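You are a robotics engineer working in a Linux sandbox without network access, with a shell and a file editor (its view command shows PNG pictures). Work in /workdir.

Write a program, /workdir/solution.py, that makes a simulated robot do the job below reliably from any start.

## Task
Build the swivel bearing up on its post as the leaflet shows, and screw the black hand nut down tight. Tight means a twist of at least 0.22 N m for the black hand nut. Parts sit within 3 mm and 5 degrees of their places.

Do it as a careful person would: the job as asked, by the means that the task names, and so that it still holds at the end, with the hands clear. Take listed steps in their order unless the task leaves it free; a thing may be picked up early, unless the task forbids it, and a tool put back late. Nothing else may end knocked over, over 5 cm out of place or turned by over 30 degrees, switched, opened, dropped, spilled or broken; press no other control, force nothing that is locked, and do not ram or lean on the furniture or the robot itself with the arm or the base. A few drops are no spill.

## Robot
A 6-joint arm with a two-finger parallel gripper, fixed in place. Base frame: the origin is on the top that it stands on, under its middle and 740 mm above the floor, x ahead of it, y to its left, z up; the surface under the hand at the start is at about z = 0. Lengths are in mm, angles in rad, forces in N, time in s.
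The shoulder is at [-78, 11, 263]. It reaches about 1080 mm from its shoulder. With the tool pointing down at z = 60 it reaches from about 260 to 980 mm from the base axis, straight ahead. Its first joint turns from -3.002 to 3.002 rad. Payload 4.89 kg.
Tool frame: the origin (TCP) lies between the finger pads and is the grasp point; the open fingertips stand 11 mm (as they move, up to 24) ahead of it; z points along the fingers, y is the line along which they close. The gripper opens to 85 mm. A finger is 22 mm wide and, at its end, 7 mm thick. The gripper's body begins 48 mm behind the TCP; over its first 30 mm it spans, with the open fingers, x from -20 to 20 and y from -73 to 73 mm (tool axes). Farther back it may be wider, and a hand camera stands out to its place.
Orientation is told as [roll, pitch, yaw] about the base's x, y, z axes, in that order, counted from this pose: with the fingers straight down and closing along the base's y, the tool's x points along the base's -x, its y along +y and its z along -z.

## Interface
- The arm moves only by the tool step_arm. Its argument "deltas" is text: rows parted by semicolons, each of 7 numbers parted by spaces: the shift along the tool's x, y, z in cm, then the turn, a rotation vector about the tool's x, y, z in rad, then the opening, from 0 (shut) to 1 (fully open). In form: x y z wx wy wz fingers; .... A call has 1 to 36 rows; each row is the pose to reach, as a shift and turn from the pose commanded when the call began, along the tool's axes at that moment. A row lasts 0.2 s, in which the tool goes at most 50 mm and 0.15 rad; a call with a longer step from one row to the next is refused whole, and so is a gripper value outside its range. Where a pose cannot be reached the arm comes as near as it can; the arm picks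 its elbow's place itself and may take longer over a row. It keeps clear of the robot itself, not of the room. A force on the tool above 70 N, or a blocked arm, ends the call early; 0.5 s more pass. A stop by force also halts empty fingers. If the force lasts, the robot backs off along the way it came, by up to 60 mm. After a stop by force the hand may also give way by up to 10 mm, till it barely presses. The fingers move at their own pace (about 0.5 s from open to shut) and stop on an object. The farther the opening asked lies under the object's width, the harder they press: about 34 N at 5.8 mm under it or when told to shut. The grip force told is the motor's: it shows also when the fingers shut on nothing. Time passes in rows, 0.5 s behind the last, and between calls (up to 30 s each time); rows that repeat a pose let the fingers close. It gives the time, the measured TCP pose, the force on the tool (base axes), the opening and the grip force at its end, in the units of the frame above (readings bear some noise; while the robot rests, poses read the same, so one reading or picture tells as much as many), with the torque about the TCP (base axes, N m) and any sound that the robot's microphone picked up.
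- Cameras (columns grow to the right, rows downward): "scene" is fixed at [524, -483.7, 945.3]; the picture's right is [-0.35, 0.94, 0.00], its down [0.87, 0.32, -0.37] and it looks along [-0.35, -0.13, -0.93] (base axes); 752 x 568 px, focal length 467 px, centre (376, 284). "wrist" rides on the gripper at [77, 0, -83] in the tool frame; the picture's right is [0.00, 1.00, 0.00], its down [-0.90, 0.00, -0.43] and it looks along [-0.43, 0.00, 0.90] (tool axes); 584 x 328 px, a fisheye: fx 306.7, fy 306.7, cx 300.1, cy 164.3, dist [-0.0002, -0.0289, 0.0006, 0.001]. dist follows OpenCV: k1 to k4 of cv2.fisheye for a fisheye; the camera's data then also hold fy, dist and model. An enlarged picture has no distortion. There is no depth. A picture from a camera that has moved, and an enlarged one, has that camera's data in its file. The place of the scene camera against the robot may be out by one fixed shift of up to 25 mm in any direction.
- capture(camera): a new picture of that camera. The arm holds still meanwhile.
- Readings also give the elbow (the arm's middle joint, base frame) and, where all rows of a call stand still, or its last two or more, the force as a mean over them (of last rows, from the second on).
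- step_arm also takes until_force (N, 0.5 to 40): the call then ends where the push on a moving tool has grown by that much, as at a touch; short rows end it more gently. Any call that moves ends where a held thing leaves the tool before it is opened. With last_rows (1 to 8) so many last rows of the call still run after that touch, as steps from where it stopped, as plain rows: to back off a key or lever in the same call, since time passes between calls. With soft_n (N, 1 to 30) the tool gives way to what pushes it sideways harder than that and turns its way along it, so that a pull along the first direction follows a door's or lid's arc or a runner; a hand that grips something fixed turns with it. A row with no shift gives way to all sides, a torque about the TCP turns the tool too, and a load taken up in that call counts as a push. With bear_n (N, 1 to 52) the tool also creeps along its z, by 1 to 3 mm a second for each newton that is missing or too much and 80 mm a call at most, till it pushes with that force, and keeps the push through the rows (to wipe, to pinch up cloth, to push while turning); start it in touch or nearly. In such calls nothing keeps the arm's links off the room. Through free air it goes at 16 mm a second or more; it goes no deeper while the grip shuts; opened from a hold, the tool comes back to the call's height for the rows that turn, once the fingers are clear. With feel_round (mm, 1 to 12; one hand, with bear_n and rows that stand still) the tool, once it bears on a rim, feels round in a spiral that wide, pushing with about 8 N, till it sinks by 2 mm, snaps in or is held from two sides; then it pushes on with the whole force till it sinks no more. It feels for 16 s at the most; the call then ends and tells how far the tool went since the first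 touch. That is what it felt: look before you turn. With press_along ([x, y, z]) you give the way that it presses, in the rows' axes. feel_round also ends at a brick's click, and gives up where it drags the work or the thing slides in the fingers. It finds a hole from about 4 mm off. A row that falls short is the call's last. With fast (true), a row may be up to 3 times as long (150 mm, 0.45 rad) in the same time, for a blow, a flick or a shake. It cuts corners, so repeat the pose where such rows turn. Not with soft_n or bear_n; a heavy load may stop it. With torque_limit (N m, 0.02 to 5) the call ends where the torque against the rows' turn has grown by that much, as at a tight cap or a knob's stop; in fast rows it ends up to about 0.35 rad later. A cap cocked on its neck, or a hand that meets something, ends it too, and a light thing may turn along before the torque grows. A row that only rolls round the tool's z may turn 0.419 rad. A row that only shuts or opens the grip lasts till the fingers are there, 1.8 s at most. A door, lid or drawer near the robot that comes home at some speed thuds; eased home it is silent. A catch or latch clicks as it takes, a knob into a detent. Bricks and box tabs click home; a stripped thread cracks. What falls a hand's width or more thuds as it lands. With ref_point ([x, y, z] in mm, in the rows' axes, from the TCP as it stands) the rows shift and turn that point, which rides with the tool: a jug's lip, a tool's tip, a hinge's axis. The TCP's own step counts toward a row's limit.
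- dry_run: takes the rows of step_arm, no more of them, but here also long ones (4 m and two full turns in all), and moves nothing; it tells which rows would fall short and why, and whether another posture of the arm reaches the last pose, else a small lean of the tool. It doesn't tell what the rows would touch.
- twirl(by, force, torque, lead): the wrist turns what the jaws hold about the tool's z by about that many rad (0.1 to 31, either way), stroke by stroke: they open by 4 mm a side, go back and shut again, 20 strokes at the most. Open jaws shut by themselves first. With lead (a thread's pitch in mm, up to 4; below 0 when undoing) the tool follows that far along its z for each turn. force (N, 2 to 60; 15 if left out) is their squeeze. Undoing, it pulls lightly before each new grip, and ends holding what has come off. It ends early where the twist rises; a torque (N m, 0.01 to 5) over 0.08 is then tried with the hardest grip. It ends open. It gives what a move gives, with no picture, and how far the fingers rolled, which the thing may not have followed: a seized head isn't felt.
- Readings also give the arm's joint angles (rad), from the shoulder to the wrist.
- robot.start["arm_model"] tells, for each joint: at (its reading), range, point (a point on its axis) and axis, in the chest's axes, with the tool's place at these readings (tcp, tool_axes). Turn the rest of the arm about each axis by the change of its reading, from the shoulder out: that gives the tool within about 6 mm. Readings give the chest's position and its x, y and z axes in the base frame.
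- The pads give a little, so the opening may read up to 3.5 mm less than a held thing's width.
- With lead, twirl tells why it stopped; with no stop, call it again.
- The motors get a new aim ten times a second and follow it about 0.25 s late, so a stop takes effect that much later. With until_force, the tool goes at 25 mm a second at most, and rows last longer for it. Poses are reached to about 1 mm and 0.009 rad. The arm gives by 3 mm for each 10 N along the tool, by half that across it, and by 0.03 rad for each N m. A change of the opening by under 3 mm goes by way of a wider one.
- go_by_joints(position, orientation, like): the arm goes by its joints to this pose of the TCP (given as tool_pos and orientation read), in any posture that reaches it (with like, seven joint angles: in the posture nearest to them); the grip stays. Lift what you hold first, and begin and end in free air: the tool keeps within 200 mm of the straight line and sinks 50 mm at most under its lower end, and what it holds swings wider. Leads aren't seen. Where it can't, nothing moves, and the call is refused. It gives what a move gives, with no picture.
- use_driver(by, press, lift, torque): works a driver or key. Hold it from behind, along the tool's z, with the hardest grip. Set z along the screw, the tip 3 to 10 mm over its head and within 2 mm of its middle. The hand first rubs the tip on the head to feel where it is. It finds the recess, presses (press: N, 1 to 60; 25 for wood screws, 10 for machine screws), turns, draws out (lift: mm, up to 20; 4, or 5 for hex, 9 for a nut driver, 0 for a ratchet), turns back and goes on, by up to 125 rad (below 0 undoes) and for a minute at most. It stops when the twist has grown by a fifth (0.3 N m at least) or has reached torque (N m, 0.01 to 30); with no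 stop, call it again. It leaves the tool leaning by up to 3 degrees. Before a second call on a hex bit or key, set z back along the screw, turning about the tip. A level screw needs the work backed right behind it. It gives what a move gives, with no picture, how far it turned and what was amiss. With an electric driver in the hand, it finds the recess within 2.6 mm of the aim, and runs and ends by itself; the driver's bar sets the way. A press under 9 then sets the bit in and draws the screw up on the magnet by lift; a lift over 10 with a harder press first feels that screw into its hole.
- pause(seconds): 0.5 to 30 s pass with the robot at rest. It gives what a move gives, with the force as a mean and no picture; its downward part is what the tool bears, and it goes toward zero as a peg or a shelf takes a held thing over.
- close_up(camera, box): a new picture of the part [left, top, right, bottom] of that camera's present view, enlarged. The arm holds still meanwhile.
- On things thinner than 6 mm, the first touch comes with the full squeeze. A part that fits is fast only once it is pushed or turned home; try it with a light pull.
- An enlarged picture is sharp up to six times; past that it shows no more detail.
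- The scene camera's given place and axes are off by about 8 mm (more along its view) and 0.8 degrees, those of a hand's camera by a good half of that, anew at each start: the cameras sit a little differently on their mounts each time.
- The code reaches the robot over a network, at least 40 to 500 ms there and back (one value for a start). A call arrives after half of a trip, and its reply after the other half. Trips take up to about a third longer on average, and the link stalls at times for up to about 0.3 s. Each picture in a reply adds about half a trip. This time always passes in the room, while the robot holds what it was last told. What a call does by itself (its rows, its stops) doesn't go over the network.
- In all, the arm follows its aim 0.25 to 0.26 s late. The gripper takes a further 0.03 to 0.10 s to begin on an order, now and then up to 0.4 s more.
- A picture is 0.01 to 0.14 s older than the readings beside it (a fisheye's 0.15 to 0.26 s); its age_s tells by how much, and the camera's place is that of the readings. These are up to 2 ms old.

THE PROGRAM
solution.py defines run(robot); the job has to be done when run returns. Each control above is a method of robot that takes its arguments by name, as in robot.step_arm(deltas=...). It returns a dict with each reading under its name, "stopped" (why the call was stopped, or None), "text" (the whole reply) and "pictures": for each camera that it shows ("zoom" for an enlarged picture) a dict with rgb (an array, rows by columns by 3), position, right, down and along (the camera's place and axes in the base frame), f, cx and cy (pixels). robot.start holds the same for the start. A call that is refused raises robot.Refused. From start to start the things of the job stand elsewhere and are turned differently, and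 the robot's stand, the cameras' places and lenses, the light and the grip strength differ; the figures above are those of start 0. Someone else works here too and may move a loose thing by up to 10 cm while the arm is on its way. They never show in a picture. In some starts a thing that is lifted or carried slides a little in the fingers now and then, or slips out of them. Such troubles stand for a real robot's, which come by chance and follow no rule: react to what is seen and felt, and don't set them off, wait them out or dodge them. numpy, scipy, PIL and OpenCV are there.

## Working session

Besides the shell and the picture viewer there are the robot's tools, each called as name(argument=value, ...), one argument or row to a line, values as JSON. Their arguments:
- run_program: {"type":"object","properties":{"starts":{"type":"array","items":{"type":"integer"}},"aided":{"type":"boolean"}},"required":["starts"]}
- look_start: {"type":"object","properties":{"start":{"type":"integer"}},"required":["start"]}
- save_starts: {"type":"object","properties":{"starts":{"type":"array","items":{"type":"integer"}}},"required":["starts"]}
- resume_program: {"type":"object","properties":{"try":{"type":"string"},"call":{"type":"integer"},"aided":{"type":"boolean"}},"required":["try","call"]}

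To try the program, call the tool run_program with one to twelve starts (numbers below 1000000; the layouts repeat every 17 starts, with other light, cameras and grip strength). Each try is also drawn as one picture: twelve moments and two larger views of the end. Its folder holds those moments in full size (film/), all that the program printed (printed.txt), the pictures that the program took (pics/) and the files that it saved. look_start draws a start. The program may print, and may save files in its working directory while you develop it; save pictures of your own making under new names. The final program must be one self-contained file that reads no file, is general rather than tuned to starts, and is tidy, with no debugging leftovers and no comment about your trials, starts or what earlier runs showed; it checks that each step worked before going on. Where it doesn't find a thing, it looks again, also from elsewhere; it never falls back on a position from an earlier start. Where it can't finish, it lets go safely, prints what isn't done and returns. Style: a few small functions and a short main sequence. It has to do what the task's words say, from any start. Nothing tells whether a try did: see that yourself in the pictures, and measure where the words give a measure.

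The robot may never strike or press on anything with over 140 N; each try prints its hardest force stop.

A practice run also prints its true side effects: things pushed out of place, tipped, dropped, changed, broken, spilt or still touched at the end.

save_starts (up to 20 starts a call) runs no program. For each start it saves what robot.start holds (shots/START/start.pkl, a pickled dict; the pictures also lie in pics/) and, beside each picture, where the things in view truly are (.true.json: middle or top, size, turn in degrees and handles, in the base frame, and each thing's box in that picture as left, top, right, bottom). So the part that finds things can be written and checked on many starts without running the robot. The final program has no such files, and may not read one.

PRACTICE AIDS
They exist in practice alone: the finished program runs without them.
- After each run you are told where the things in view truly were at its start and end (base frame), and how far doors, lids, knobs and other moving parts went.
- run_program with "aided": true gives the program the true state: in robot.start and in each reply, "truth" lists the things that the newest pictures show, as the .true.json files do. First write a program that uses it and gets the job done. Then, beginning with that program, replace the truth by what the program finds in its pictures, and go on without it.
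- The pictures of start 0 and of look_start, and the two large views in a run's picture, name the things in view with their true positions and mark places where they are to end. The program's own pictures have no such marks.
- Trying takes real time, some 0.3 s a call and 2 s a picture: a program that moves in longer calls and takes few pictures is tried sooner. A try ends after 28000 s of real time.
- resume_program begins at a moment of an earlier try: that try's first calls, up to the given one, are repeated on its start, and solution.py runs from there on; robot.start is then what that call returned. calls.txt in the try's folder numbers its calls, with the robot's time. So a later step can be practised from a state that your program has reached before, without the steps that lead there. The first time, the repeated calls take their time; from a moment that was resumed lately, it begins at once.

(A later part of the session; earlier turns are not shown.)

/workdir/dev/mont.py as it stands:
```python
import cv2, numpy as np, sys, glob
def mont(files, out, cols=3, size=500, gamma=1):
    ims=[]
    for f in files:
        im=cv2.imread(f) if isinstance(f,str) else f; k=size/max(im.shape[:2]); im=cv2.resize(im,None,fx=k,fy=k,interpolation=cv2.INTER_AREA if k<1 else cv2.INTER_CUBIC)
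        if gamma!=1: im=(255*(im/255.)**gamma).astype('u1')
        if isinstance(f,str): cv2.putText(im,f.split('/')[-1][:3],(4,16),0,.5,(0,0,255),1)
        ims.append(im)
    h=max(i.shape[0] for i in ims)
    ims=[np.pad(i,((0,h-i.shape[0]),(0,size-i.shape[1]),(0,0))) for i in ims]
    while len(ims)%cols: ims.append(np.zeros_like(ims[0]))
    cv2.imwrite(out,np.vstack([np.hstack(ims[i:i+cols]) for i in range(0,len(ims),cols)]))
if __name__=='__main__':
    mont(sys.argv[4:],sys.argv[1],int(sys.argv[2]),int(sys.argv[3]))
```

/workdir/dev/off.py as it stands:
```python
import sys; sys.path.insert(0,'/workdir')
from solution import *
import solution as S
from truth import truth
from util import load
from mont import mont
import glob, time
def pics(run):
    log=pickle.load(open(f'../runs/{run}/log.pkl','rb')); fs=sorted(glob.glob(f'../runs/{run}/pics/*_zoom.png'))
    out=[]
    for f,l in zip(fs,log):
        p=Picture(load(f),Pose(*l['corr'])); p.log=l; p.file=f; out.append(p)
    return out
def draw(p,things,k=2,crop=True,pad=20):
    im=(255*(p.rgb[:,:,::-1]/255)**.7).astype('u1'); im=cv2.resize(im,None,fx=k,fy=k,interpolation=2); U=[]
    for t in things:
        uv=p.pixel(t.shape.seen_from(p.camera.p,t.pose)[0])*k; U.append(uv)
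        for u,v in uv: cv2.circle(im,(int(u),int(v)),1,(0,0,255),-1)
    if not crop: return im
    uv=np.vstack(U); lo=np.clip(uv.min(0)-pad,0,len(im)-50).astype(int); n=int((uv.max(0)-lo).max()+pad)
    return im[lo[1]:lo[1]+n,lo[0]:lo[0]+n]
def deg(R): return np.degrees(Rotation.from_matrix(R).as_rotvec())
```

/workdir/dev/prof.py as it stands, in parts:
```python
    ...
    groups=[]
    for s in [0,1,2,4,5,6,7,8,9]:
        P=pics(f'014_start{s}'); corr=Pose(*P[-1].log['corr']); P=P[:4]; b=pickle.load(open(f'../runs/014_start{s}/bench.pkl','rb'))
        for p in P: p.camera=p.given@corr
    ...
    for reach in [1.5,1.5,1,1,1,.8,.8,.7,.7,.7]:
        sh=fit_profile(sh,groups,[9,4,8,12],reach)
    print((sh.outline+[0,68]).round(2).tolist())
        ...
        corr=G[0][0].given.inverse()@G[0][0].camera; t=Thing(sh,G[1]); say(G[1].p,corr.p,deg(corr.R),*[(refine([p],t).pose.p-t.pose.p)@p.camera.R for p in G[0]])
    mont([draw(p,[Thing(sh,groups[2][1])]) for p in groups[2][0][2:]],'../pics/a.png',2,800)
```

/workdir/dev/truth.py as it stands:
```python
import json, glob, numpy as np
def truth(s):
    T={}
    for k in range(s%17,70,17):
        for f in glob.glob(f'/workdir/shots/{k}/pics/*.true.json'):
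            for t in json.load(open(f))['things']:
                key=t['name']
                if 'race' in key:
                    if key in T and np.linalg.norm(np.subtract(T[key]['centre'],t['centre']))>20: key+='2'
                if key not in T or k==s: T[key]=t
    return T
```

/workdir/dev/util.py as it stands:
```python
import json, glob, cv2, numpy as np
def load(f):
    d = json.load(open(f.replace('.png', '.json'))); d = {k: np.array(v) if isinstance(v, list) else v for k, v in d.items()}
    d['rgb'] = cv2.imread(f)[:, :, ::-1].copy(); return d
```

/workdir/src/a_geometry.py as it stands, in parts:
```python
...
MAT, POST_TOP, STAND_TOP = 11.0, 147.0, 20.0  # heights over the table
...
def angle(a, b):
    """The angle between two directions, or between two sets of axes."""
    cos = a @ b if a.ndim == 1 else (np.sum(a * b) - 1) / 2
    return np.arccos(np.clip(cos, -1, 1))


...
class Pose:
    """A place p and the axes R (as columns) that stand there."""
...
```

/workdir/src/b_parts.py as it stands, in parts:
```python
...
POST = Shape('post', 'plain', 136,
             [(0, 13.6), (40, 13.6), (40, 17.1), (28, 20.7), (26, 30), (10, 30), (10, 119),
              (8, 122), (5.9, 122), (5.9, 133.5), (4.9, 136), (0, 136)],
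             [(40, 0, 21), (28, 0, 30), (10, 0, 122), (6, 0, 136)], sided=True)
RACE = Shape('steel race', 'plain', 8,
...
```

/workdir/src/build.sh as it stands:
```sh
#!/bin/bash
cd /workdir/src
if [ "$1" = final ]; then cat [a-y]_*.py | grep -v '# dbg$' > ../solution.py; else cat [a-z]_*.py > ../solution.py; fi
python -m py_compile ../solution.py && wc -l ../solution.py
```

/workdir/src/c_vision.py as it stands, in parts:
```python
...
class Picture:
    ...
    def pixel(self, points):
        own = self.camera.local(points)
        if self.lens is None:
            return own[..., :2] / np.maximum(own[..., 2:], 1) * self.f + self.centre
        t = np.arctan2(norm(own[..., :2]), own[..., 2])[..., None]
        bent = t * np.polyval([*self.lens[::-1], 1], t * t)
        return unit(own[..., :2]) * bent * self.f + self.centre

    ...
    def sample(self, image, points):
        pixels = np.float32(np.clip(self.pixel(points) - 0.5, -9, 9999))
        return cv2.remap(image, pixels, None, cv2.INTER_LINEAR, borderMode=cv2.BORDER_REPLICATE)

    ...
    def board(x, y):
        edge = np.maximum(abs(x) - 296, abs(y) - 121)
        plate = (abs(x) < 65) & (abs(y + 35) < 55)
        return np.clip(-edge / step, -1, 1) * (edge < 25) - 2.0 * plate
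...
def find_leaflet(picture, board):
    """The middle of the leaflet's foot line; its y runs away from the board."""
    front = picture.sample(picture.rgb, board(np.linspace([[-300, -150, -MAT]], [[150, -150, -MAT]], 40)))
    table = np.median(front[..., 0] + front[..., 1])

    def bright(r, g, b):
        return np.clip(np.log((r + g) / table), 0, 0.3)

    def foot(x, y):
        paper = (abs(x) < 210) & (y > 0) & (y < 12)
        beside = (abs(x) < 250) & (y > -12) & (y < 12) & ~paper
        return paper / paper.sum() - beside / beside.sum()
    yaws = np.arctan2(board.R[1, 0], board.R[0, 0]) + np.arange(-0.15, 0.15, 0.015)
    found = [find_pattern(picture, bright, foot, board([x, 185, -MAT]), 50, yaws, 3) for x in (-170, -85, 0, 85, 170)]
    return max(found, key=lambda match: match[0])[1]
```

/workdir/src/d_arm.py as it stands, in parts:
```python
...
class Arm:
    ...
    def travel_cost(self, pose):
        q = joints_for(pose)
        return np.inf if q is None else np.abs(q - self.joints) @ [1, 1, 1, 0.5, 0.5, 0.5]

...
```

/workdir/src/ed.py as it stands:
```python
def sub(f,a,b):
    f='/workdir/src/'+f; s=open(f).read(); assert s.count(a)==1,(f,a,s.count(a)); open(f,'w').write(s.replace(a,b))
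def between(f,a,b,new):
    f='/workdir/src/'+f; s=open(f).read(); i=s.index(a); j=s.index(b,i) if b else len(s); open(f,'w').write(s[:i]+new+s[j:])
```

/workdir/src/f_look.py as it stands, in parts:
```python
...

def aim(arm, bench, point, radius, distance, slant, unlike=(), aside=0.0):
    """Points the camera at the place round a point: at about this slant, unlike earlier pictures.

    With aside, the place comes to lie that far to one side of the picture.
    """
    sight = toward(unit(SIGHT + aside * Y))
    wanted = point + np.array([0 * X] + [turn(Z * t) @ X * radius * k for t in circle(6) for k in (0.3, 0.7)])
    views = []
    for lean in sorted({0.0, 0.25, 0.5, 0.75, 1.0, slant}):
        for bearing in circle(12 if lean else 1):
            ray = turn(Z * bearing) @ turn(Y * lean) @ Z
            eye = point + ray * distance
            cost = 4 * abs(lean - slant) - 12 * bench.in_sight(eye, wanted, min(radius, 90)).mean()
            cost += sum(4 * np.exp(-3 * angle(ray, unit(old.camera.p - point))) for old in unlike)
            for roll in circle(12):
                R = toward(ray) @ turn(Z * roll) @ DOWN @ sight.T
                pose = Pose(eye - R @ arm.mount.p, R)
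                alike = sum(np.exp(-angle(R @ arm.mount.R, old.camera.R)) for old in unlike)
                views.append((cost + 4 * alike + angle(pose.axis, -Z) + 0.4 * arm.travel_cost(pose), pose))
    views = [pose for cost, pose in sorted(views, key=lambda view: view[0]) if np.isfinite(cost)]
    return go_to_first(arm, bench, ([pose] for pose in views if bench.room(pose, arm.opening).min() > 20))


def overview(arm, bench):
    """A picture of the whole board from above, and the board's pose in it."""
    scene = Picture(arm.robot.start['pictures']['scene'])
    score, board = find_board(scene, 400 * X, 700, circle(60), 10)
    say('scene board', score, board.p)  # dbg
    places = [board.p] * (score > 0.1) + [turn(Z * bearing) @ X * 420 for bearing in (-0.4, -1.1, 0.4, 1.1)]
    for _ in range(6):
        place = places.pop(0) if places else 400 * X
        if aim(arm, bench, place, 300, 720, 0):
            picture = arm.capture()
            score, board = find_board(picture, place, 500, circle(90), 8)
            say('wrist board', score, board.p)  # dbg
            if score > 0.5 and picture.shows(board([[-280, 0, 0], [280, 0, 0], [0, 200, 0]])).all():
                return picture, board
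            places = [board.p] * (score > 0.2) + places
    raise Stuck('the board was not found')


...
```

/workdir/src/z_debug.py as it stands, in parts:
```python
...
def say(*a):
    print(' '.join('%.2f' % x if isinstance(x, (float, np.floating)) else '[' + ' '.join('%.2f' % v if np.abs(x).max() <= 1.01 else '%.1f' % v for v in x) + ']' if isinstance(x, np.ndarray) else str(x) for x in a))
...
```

```bash
cd /workdir/dev; sed -i 's/for s in \[0,1,2,4,5,6,7,8,9\]:/for s in range(10,17):/; s/014_start/015_start/g; s/P=P\[:4\]/P=P[:5]/; s/\[9,4,8,12\]/[9]/; s/groups\[2\]\[0\]\[2:\]/groups[2][0][1:3]/' prof.py; python prof.py; cat > t.py <<'E'
from off import *
ims=[]
for s in [1,9]:
    l=pickle.load(open(f'../runs/014_start{s}/log.pkl','rb')); p=Picture(load(sorted(glob.glob(f'../runs/014_start{s}/pics/*wrist.png'))[1]),Pose(*l[-1]['corr']))
    b=pickle.load(open(f'../runs/014_start{s}/bench.pkl','rb')); B=Pose(*b['board']); L=find_leaflet(p,B)
    im=p.rgb[:,:,::-1].astype('u1').copy(); cv2.polylines(im,[p.pixel(L(np.linspace([-210,0,0],[210,0,0],9))).astype('i4')],False,(0,0,255)); ims.append(im)
mont(ims+[cv2.imread('../pics/a.png')],'../pics/b.png',2,800)
E
python t.py
```

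```text
[[0.0, 13.6], [40.1, 13.82], [40.54, 15.65], [27.93, 20.72], [26.03, 30.0], [9.97, 29.29], [9.88, 118.18], [8.76, 121.19], [5.83, 119.41], [5.97, 132.85], [4.93, 135.01], [0.0, 135.0]]
[419.7 -211.0 79.0] [0.7 3.9 9.3] [0.10 -0.22 0.25] [-0.04 0.02 0.01] [0.05 -0.16 0.17] [0.53 0.15 -0.54] [-0.01 0.03 0.21] [0.31 0.03 0.25]
[418.9 -109.9 79.0] [1.9 -2.6 -0.0] [0.28 0.26 -0.42] [-0.09 0.04 0.04] [-0.19 0.04 -0.27] [-0.04 -0.01 0.01] [0.04 -0.05 0.20] [0.06 -0.07 0.13]
[470.1 -211.2 79.0] [-5.8 -4.1 2.8] [0.16 0.04 -0.72] [-0.25 -0.26 0.51] [-0.00 -0.23 -0.06] [0.29 0.01 0.12] [-0.04 -0.12 0.64] [0.32 0.16 0.34]
[469.4 -158.6 79.0] [0.6 0.2 -6.2] [0.13 -0.03 -0.21] [-0.21 -0.08 0.01] [0.04 -0.26 0.32] [0.44 0.04 -0.31] [0.01 -0.04 0.59] [0.27 0.12 0.02]
[470.8 -259.9 79.0] [1.5 -2.5 9.5] [0.03 0.09 0.22] [-0.11 0.04 -0.21] [-0.12 -0.06 -0.24] [0.08 -0.02 -0.00] [-0.06 0.04 0.13] [-0.19 0.12 -0.27]
[469.2 -161.1 79.0] [-0.9 -0.4 -5.2] [-0.34 0.07 -0.31] [-0.05 0.05 -0.31] [0.00 -0.03 0.07] [0.22 0.05 -0.33] [0.00 -0.04 0.35] [-0.07 0.00 -0.19]
[469.0 -259.2 79.0] [7.7 0.0 9.0] [-0.46 0.01 0.02] [-0.07 -0.22 0.06] [0.04 -0.33 0.46] [0.24 0.05 -0.27] [-0.09 0.08 0.13] [0.60 -0.07 0.52]
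```

View /workdir/pics/b.png

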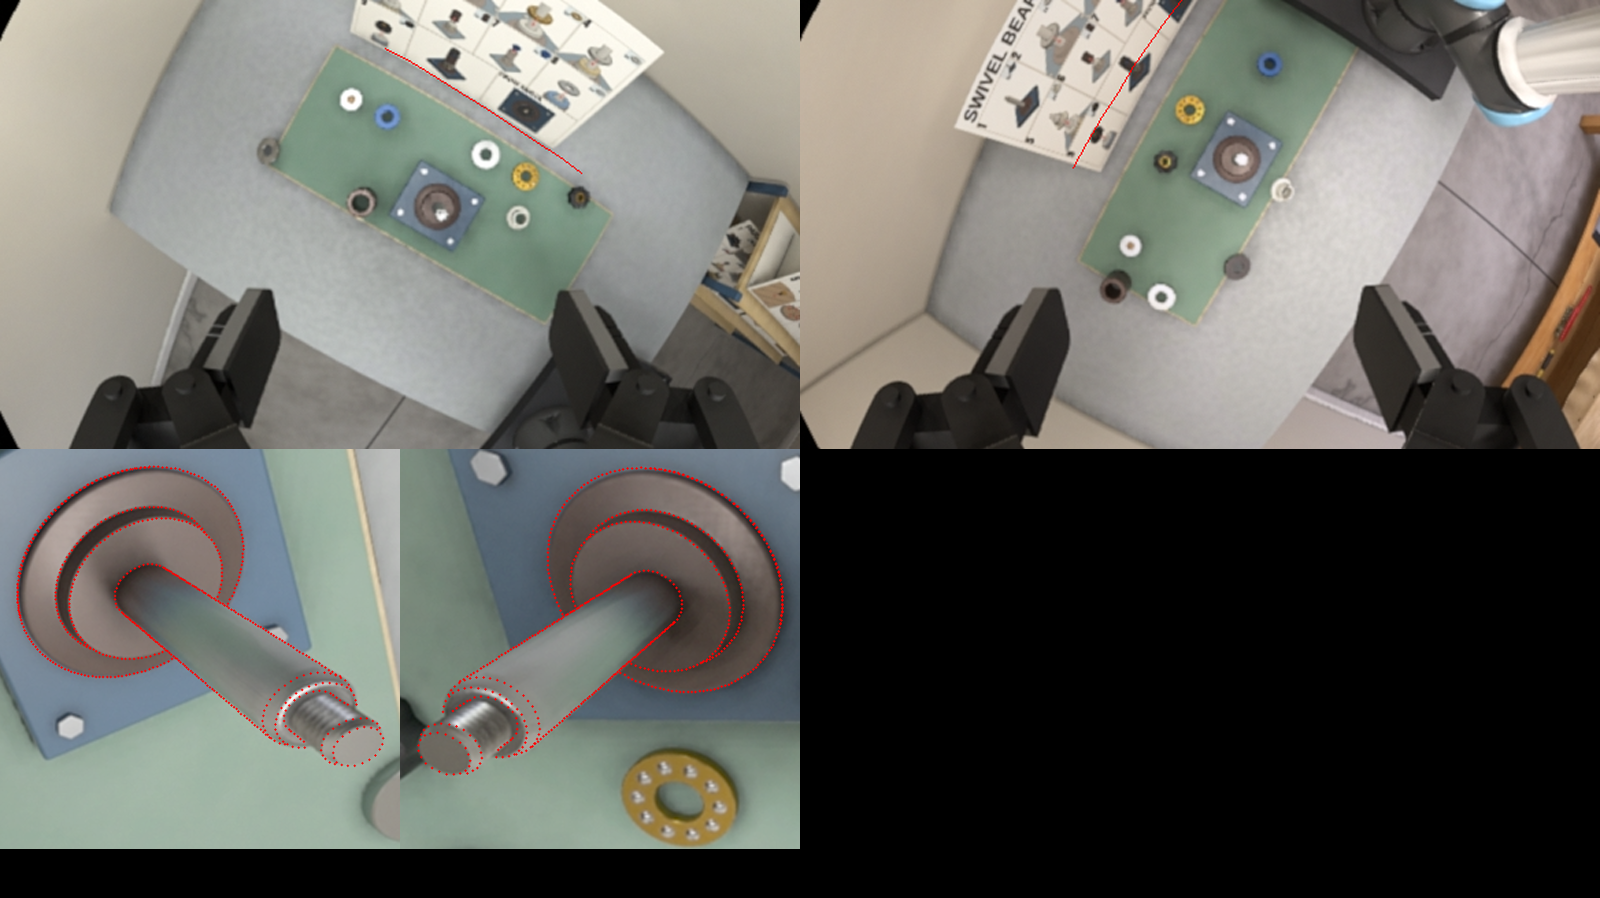

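```bash
cd /workdir/src; python - <<'E'
from ed import *
between('c_vision.py','    front = picture.sample','    yaws =','''    def cream(r, g, b):
        return np.log(r) + 2 * np.log(r / b)

    def paper(r, g, b):
        return np.clip(cream(r, g, b) - table, 0, 0.3)

    def foot(x, y):
        sheet = (abs(x) < 210) & (y > 0) & (y < 15)
        beside = (abs(x) < 260) & (y > -21) & (y < 15) & ~sheet
        return sheet / sheet.sum() - beside / beside.sum()
    behind = picture.sample(picture.rgb, board(np.linspace([[-300, 142, -MAT]], [[300, 142, -MAT]], 40)))
    table = np.median(cream(*(behind + 3).T))
''')
sub('c_vision.py','picture, bright, foot','picture, paper, foot')
sub('c_vision.py','(-170, -85, 0, 85, 170)','(-180, -90, 0, 90, 180)')
between('b_parts.py',"             [(0, 13.6)","             [(40, 0, 21)",'''             [(0, 13.8), (40.1, 13.8), (40.3, 15.9), (27.9, 20.7), (26, 30), (9.95, 29.6), (9.9, 118.2),
              (8.7, 121.1), (5.85, 120), (5.95, 132.9), (4.9, 135), (0, 135)],
''')
sub('f_look.py','unlike=(), aside=0.0):','unlike=(), aside=0.0, across=0 * X):')
sub('f_look.py','''one side of the picture.
''','''one side of the picture;
    with across, the picture's long side keeps near that direction.
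''')
sub('f_look.py','''                views.append((cost + 4 * alike + angle(pose.axis, -Z) + 0.4 * arm.travel_cost(pose), pose))''','''                awkward = angle(pose.axis, -Z) + 2 * abs(R[:, 0] @ across) + 0.4 * arm.travel_cost(pose)
                views.append((cost + 4 * alike + awkward, pose))''')
sub('f_look.py','aim(arm, bench, place, 300, 720, 0)','aim(arm, bench, place, 300, 720, 0, across=board.R[:, 0])')
E
./build.sh; cd ../dev; cat > t.py <<'E'
from off import *
for s in list(range(17)):
    if s==3: continue
    run=f'014_start{s}' if s<10 else f'015_start{s}'
    l=pickle.load(open(f'../runs/{run}/log.pkl','rb')); p=Picture(load(sorted(glob.glob(f'../runs/{run}/pics/*wrist.png'))[1]),Pose(*l[-1]['corr']))
    b=pickle.load(open(f'../runs/{run}/bench.pkl','rb')); B=Pose(*b['board']); L=find_leaflet(p,B); T=truth(s).get('swivel leaflet',dict(centre={5:[445,-524,0],12:[556,-515,0],13:[492,-477,0]}.get(s),yaw=-179))
    say(s,(L([0,96,0])-T['centre'])[:2],deg(L.R)[2],T['yaw'])
E
python t.py; python mont.py ../pics/a.png 6 320 $(for s in 014_start0 014_start5 014_start6 015_start11 015_start13; do ls ../runs/$s/pics/*zoom.png | tail -6; done)
```

```text
789 ../solution.py
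0 [0.2 3.4] 129.87 130.00
1 [1.1 1.3] -179.37 -180.00
2 [-2.3 -1.2] 178.51 179.00
4 [1.1 -1.5] -177.65 -178.00
5 [-0.6 -1.6] -179.37 -179
6 [7.4 -3.4] 178.51 179.00
7 [0.34 0.67] -178.05 -178.00
8 [0.9 -3.2] -179.37 -180.00
9 [67.3 0.8] -179.37 -179.00
10 [0.4 -1.6] 179.77 179.00
11 [-3.3 -0.2] 178.05 179.00
12 [-1.5 -0.4] 177.19 -179
13 [-5.9 -0.5] -178.51 -179
14 [-3.3 -0.8] 177.65 178.00
15 [0.6 -1.7] 178.51 178.00
16 [6.7 -0.9] 175.07 175.00
```

View /workdir/pics/a.png

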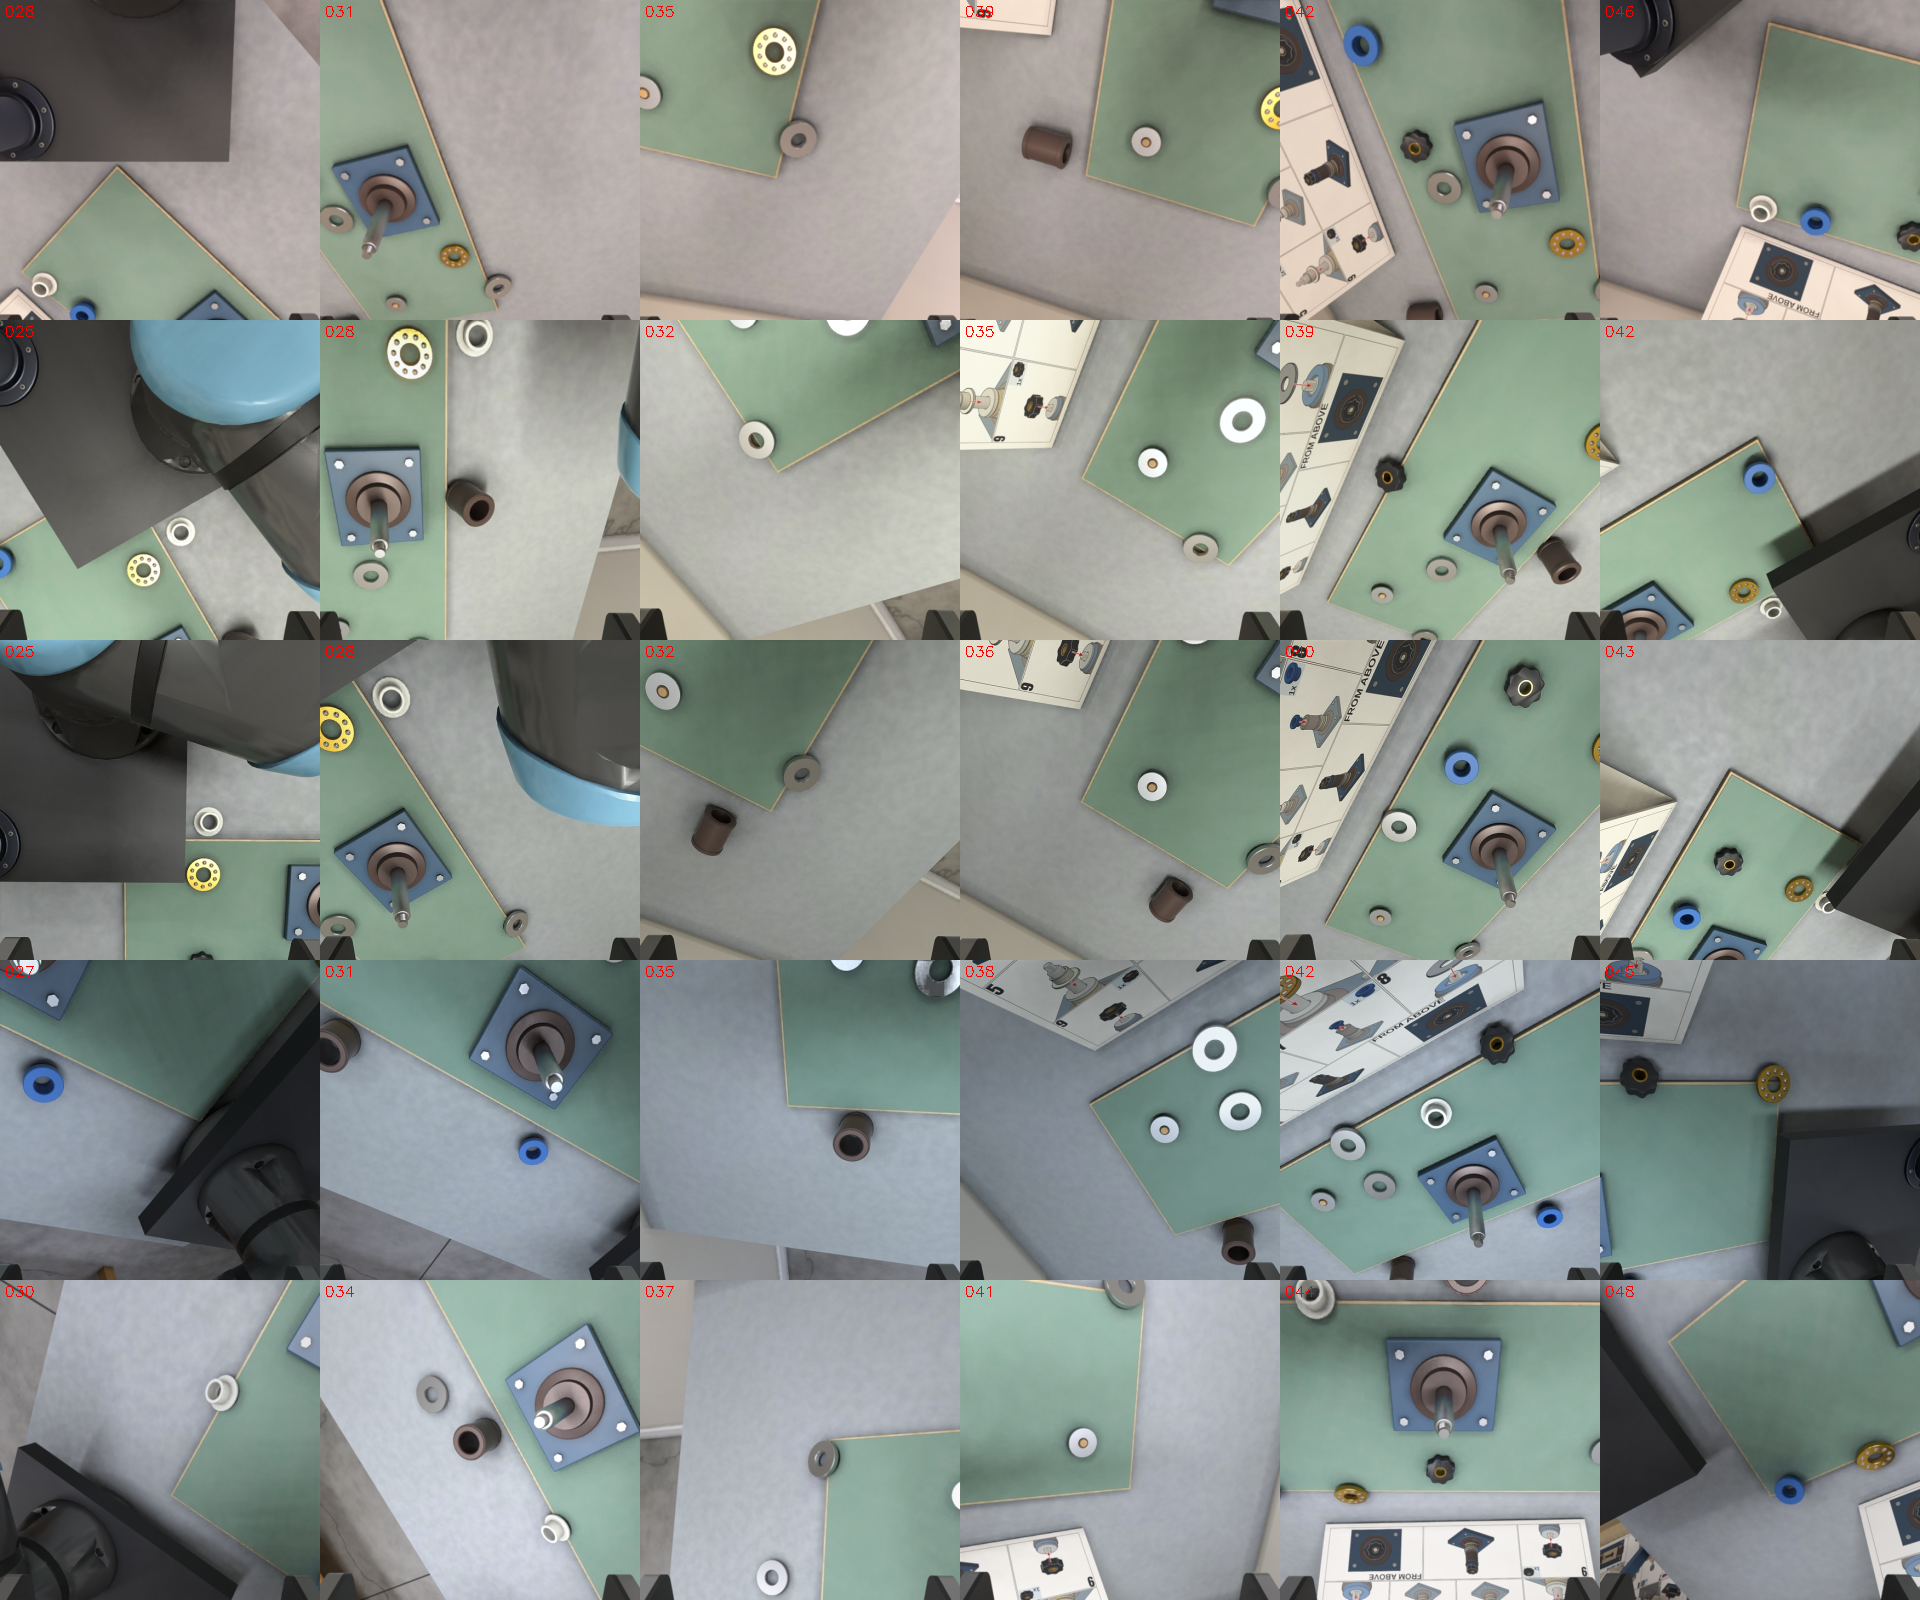

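```bash
cd /workdir; ls; ls src dev runs; wc -l src/*; cat build.sh; cat src/a_geometry.py src/b_parts.py
```

```text
__pycache__
dev
pics
runs
shots
solution.py
src
start0
dev:
base0.py
d3.pkl
meas.py
meas2.py
mont.py
off.py
prof.py
rect.py
t.py
t2.py
truth.py
util.py

runs:
002_start0
004_start0
005_start0
006_start0
007_start0
007_start17
008_start0
009_start0
010_start3
011_start3
013_start0
013_start11
013_start5
014_start0
014_start1
014_start2
014_start4
014_start5
014_start6
014_start7
014_start8
014_start9
015_start10
015_start11
015_start12
015_start13
015_start14
015_start15
015_start16

src:
a_geometry.py
b_parts.py
build.sh
c_vision.py
d_arm.py
e_bench.py
ed.py
f_look.py
g_main.py
z_debug.py
  100 src/a_geometry.py
  113 src/b_parts.py
    4 src/build.sh
  206 src/c_vision.py
  150 src/d_arm.py
   74 src/e_bench.py
    4 src/ed.py
  123 src/f_look.py
    8 src/g_main.py
   15 src/z_debug.py
  797 total
"""Builds the swivel bearing on its post and screws the hand nut down.

Lengths are in mm, angles in rad, forces in N. All things are found with the
wrist camera, by fitting their known outlines to the edges in its pictures.
"""
from functools import lru_cache
from itertools import product

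import cv2
import numpy as np
from scipy.spatial.transform import Rotation

X, Y, Z = np.eye(3)
MAT, POST_TOP, STAND_TOP = 11.0, 147.0, 20.0  # heights over the table


class Stuck(Exception):
    """A step could not be done."""


# ---------------------------------------------------------------- geometry

def norm(v):
    return np.sqrt((v * v).sum(-1))


def unit(v):
    return v / (norm(v)[..., None] + 1e-12)


def turn(vector):
    return cv2.Rodrigues(np.asarray(vector, float))[0]


def angle(a, b):
    """The angle between two directions, or between two sets of axes."""
    cos = a @ b if a.ndim == 1 else (np.sum(a * b) - 1) / 2
    return np.arccos(np.clip(cos, -1, 1))


def toward(axis):
    """The shortest turn that takes the vertical to this axis."""
    return turn(unit(np.cross(Z, axis) + 1e-9 * X) * angle(Z, axis))


def circle(count):
    return np.arange(count) * 2 * np.pi / count


def grid(half, step):
    """A level square of points round the origin; rows grow with y."""
    ticks = np.arange(-int(half / step), int(half / step) + 1) * step
    return ticks[None, :, None] * X + ticks[:, None, None] * Y


class Pose:
    """A place p and the axes R (as columns) that stand there."""

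    def __init__(self, p=(0, 0, 0), R=np.eye(3)):
        self.p, self.R, self.axis = np.asarray(p, float), R, R[:, 2]

    def __call__(self, points):
        return np.asarray(points) @ self.R.T + self.p

    def __matmul__(self, other):
        return Pose(self(other.p), self.R @ other.R)

    def __add__(self, shift):
        return Pose(self.p + shift, self.R)

    def local(self, points):
        return (points - self.p) @ self.R

    def inverse(self):
        return Pose(-self.p @ self.R, self.R.T)

    def turned(self, vector):
        return Pose(self.p, turn(vector) @ self.R)


def line(start, end, step=40.0):
    """Poses along a straight way, without its first one."""
    twist = Rotation.from_matrix(end.R @ start.R.T).as_rotvec()
    count = int(max(norm(end.p - start.p) / step, norm(twist) / 0.13)) + 1
    return [start.turned(twist * k) + (end.p - start.p) * k
            for k in np.arange(1, count + 1) / count]


def box_distance(points, middle, half):
    over = np.abs(points - middle) - half
    return norm(np.maximum(over, 0)) + np.minimum(over.max(-1), 0)


def drum_distance(points, radius, low, high):
    """Distance from an upright cylinder round the origin."""
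    out = norm(points[..., :2]) - radius
    over = np.maximum(low - points[..., 2], points[..., 2] - high)
    return np.where((out > 0) & (over > 0), np.hypot(out, over), np.maximum(out, over))


# --------------------------------------------------------------- the parts

class Shape:
    """A round part, with its origin at half its height.

    outline: the (radius, height) corners of its section.
    drums: (radius, low, high) cylinders that enclose it.
    band: the cylinder on which it is gripped.
    sided: whether it matters which end is up. lobes: their depth on its rim.
    """

    def __init__(self, name, colour, height, outline, drums=(), band=None, sided=False, lobes=0.0):
        self.name, self.colour, self.sided, self.lobes = name, colour, sided, lobes
        self.half = height / 2
        self.outline = np.array(outline, float) - [0, self.half]
        self.drums = [(r, low - self.half, high - self.half) for r, low, high in drums]
        self.band = band and (band[0], band[1] - self.half, band[2] - self.half)
        self.size = norm(self.outline).max() + lobes
        solid = np.zeros((1600, 500), np.uint8)
        cv2.fillPoly(solid, [np.int32(np.round((self.outline + [0, 100]) * 8))], 1)
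        self.solid = cv2.erode(solid, np.ones((3, 3)))

    def unhidden(self, points, eye):
        depths = np.r_[0.5, 1, 1.6, 2.4, 3.4, np.arange(5, 60, 2.5), np.arange(60, 140, 6)]
        way = points[:, None] + unit(eye - points)[:, None] * depths[:, None]
        rows = np.clip((way[..., 2] + 100) * 8 + 0.5, 0, 1599).astype(int)
        columns = np.clip(norm(way[..., :2]) * 8 + 0.5, 0, 499).astype(int)
        return ~self.solid[rows, columns].any(1)

    @lru_cache(maxsize=None)
    def aspect(self, degrees, distance):
        """Edge points, their directions and face points as seen from the side of +x."""
        eye = turn(Y * np.radians(degrees)) @ Z * distance
        points, directions, faces = [], [], []
        for (r, z), (r2, z2) in zip(self.outline, np.roll(self.outline, -1, 0)):
            t = circle(int(4.2 * r) + 1)
            out = np.outer(np.cos(t), X) + np.outer(np.sin(t), Y)
            if r > 0:
                points.append(r * out + z * Z)
                directions.append(np.cross(Z, out))
            if np.hypot(r2 - r, z2 - z) > 3:
                faces.append(out[::3] * (r + r2) / 2 + Z * (z + z2) / 2)
            if abs(r2 - r) < 0.3 and z2 - z > 2 and eye[0] > r + 1:
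                for side in (-1, 1):
                    flank = turn(Z * side * np.arccos(r / eye[0])) @ X * r
                    points.append(flank + np.outer(np.arange(z + 0.7, z2, 1.2), Z))
                    directions.append(0 * points[-1] + Z)
        points, directions, faces = map(np.vstack, (points, directions, faces))
        seen = self.unhidden(points, eye)
        return points[seen], directions[seen], faces[self.unhidden(faces, eye)]

    def seen_from(self, eye, pose):
        """Edge points, their normals across the line of sight, and face points."""
        own = pose.local(eye)
        distance = 1.2 ** round(np.log(norm(own)) / np.log(1.2))
        aspect = self.aspect(2 * round(np.degrees(angle(unit(own), Z)) / 2), distance)
        spin = turn(Z * np.arctan2(own[1], own[0]))
        points, directions, faces = (a @ spin.T for a in aspect)
        if self.lobes:
            out = unit(points * (X + Y)) * (norm(points[:, :2]) > 15)[:, None]
            phase = 8 * np.arctan2(points[:, 1:2], points[:, :1])
            points = points + self.lobes * np.cos(phase) * out
            directions = directions - 0.42 * self.lobes * np.sin(phase) * out * (directions[:, 2:] == 0)
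        points = pose(points)
        return points, unit(np.cross(eye - points, directions @ pose.R.T)), pose(faces)

    def foot(self, pose):
        """The height of its lowest point."""
        rise, spread = pose.axis[2], norm(pose.axis[:2])
        return pose.p[2] + min(min(low * rise, high * rise) - r * spread for r, low, high in self.drums)


POST = Shape('post', 'plain', 136,
             [(0, 13.8), (40.1, 13.8), (40.3, 15.9), (27.9, 20.7), (26, 30), (9.95, 29.6), (9.9, 118.2),
              (8.7, 121.1), (5.85, 120), (5.95, 132.9), (4.9, 135), (0, 135)],
             [(40, 0, 21), (28, 0, 30), (10, 0, 122), (6, 0, 136)], sided=True)
RACE = Shape('steel race', 'plain', 8,
             [(10.4, 0.6), (25, 0.6), (25, 7.1), (24.1, 8), (11.2, 8), (10.4, 7.1)],
             [(25, 0, 8)], (25, 0, 8))
CAGE = Shape('brass ball cage', 'brass', 9,
             [(10.4, 1.3), (23.9, 1.3), (23.9, 7.8), (23.4, 8.4), (10.8, 8.4), (10.4, 7.8)],
             [(24, 0, 9)], (24, 1, 8))
WHITE = Shape('white lower bush', 'plain', 20,
              [(10.4, 0.5), (21, 0.6), (21, 2.9), (14, 3.7), (14, 19), (13.2, 20), (11.1, 20), (10.4, 19.1)],
              [(21, 0, 3.5), (14, 0, 20)], (14, 4, 20), sided=True)
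HUB = Shape('brown hub', 'dark', 56,
            [(14.3, 1.2), (15.4, 0), (20.4, 0), (22.35, 0.8), (22.35, 5.8), (21, 6.2), (21, 49.8),
             (22.35, 50.2), (22.35, 55.2), (20.4, 56), (15.4, 56), (14.3, 54.8)],
            [(22.3, 0, 56)], (22.3, 0, 56))
BLUE = Shape('blue upper bush', 'blue', 24,
             [(10.4, 0.8), (14, 0.8), (14, 16), (21, 17), (21, 23.3), (20.1, 24), (11.1, 24), (10.4, 23.4)],
             [(14, 0, 16), (21, 16, 24)], (21, 16, 24), sided=True)
WASHER = Shape('washer', 'plain', 3,
               [(6.5, 0.3), (19, 0.3), (19, 2.6), (18.6, 3), (6.9, 3), (6.5, 2.6)],
               [(19, 0, 3)], (19, 0, 3))
NUT = Shape('black hand nut', 'dark', 16,
            [(6.2, 0), (19.2, 0), (19.2, 15.5), (8.1, 15.9), (6.2, 15.9)],
            [(20, 0, 16)], (20, 4, 16), sided=True, lobes=1.2)

# The leaflet's order, and the height of each part's middle in its place.
STACK = [(RACE, 45), (CAGE, 53.5), (RACE, 62), (WHITE, 76), (HUB, 97), (BLUE, 121),
         (WASHER, 134.5), (NUT, 144)]


class Thing:
    def __init__(self, shape, pose, score=1.0):
        self.shape, self.pose, self.score = shape, pose, score

    def distance(self, points):
        own = self.pose.local(points)
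        return np.min([drum_distance(own, *drum) for drum in self.shape.drums], 0)

cat: build.sh: No such file or directory
```

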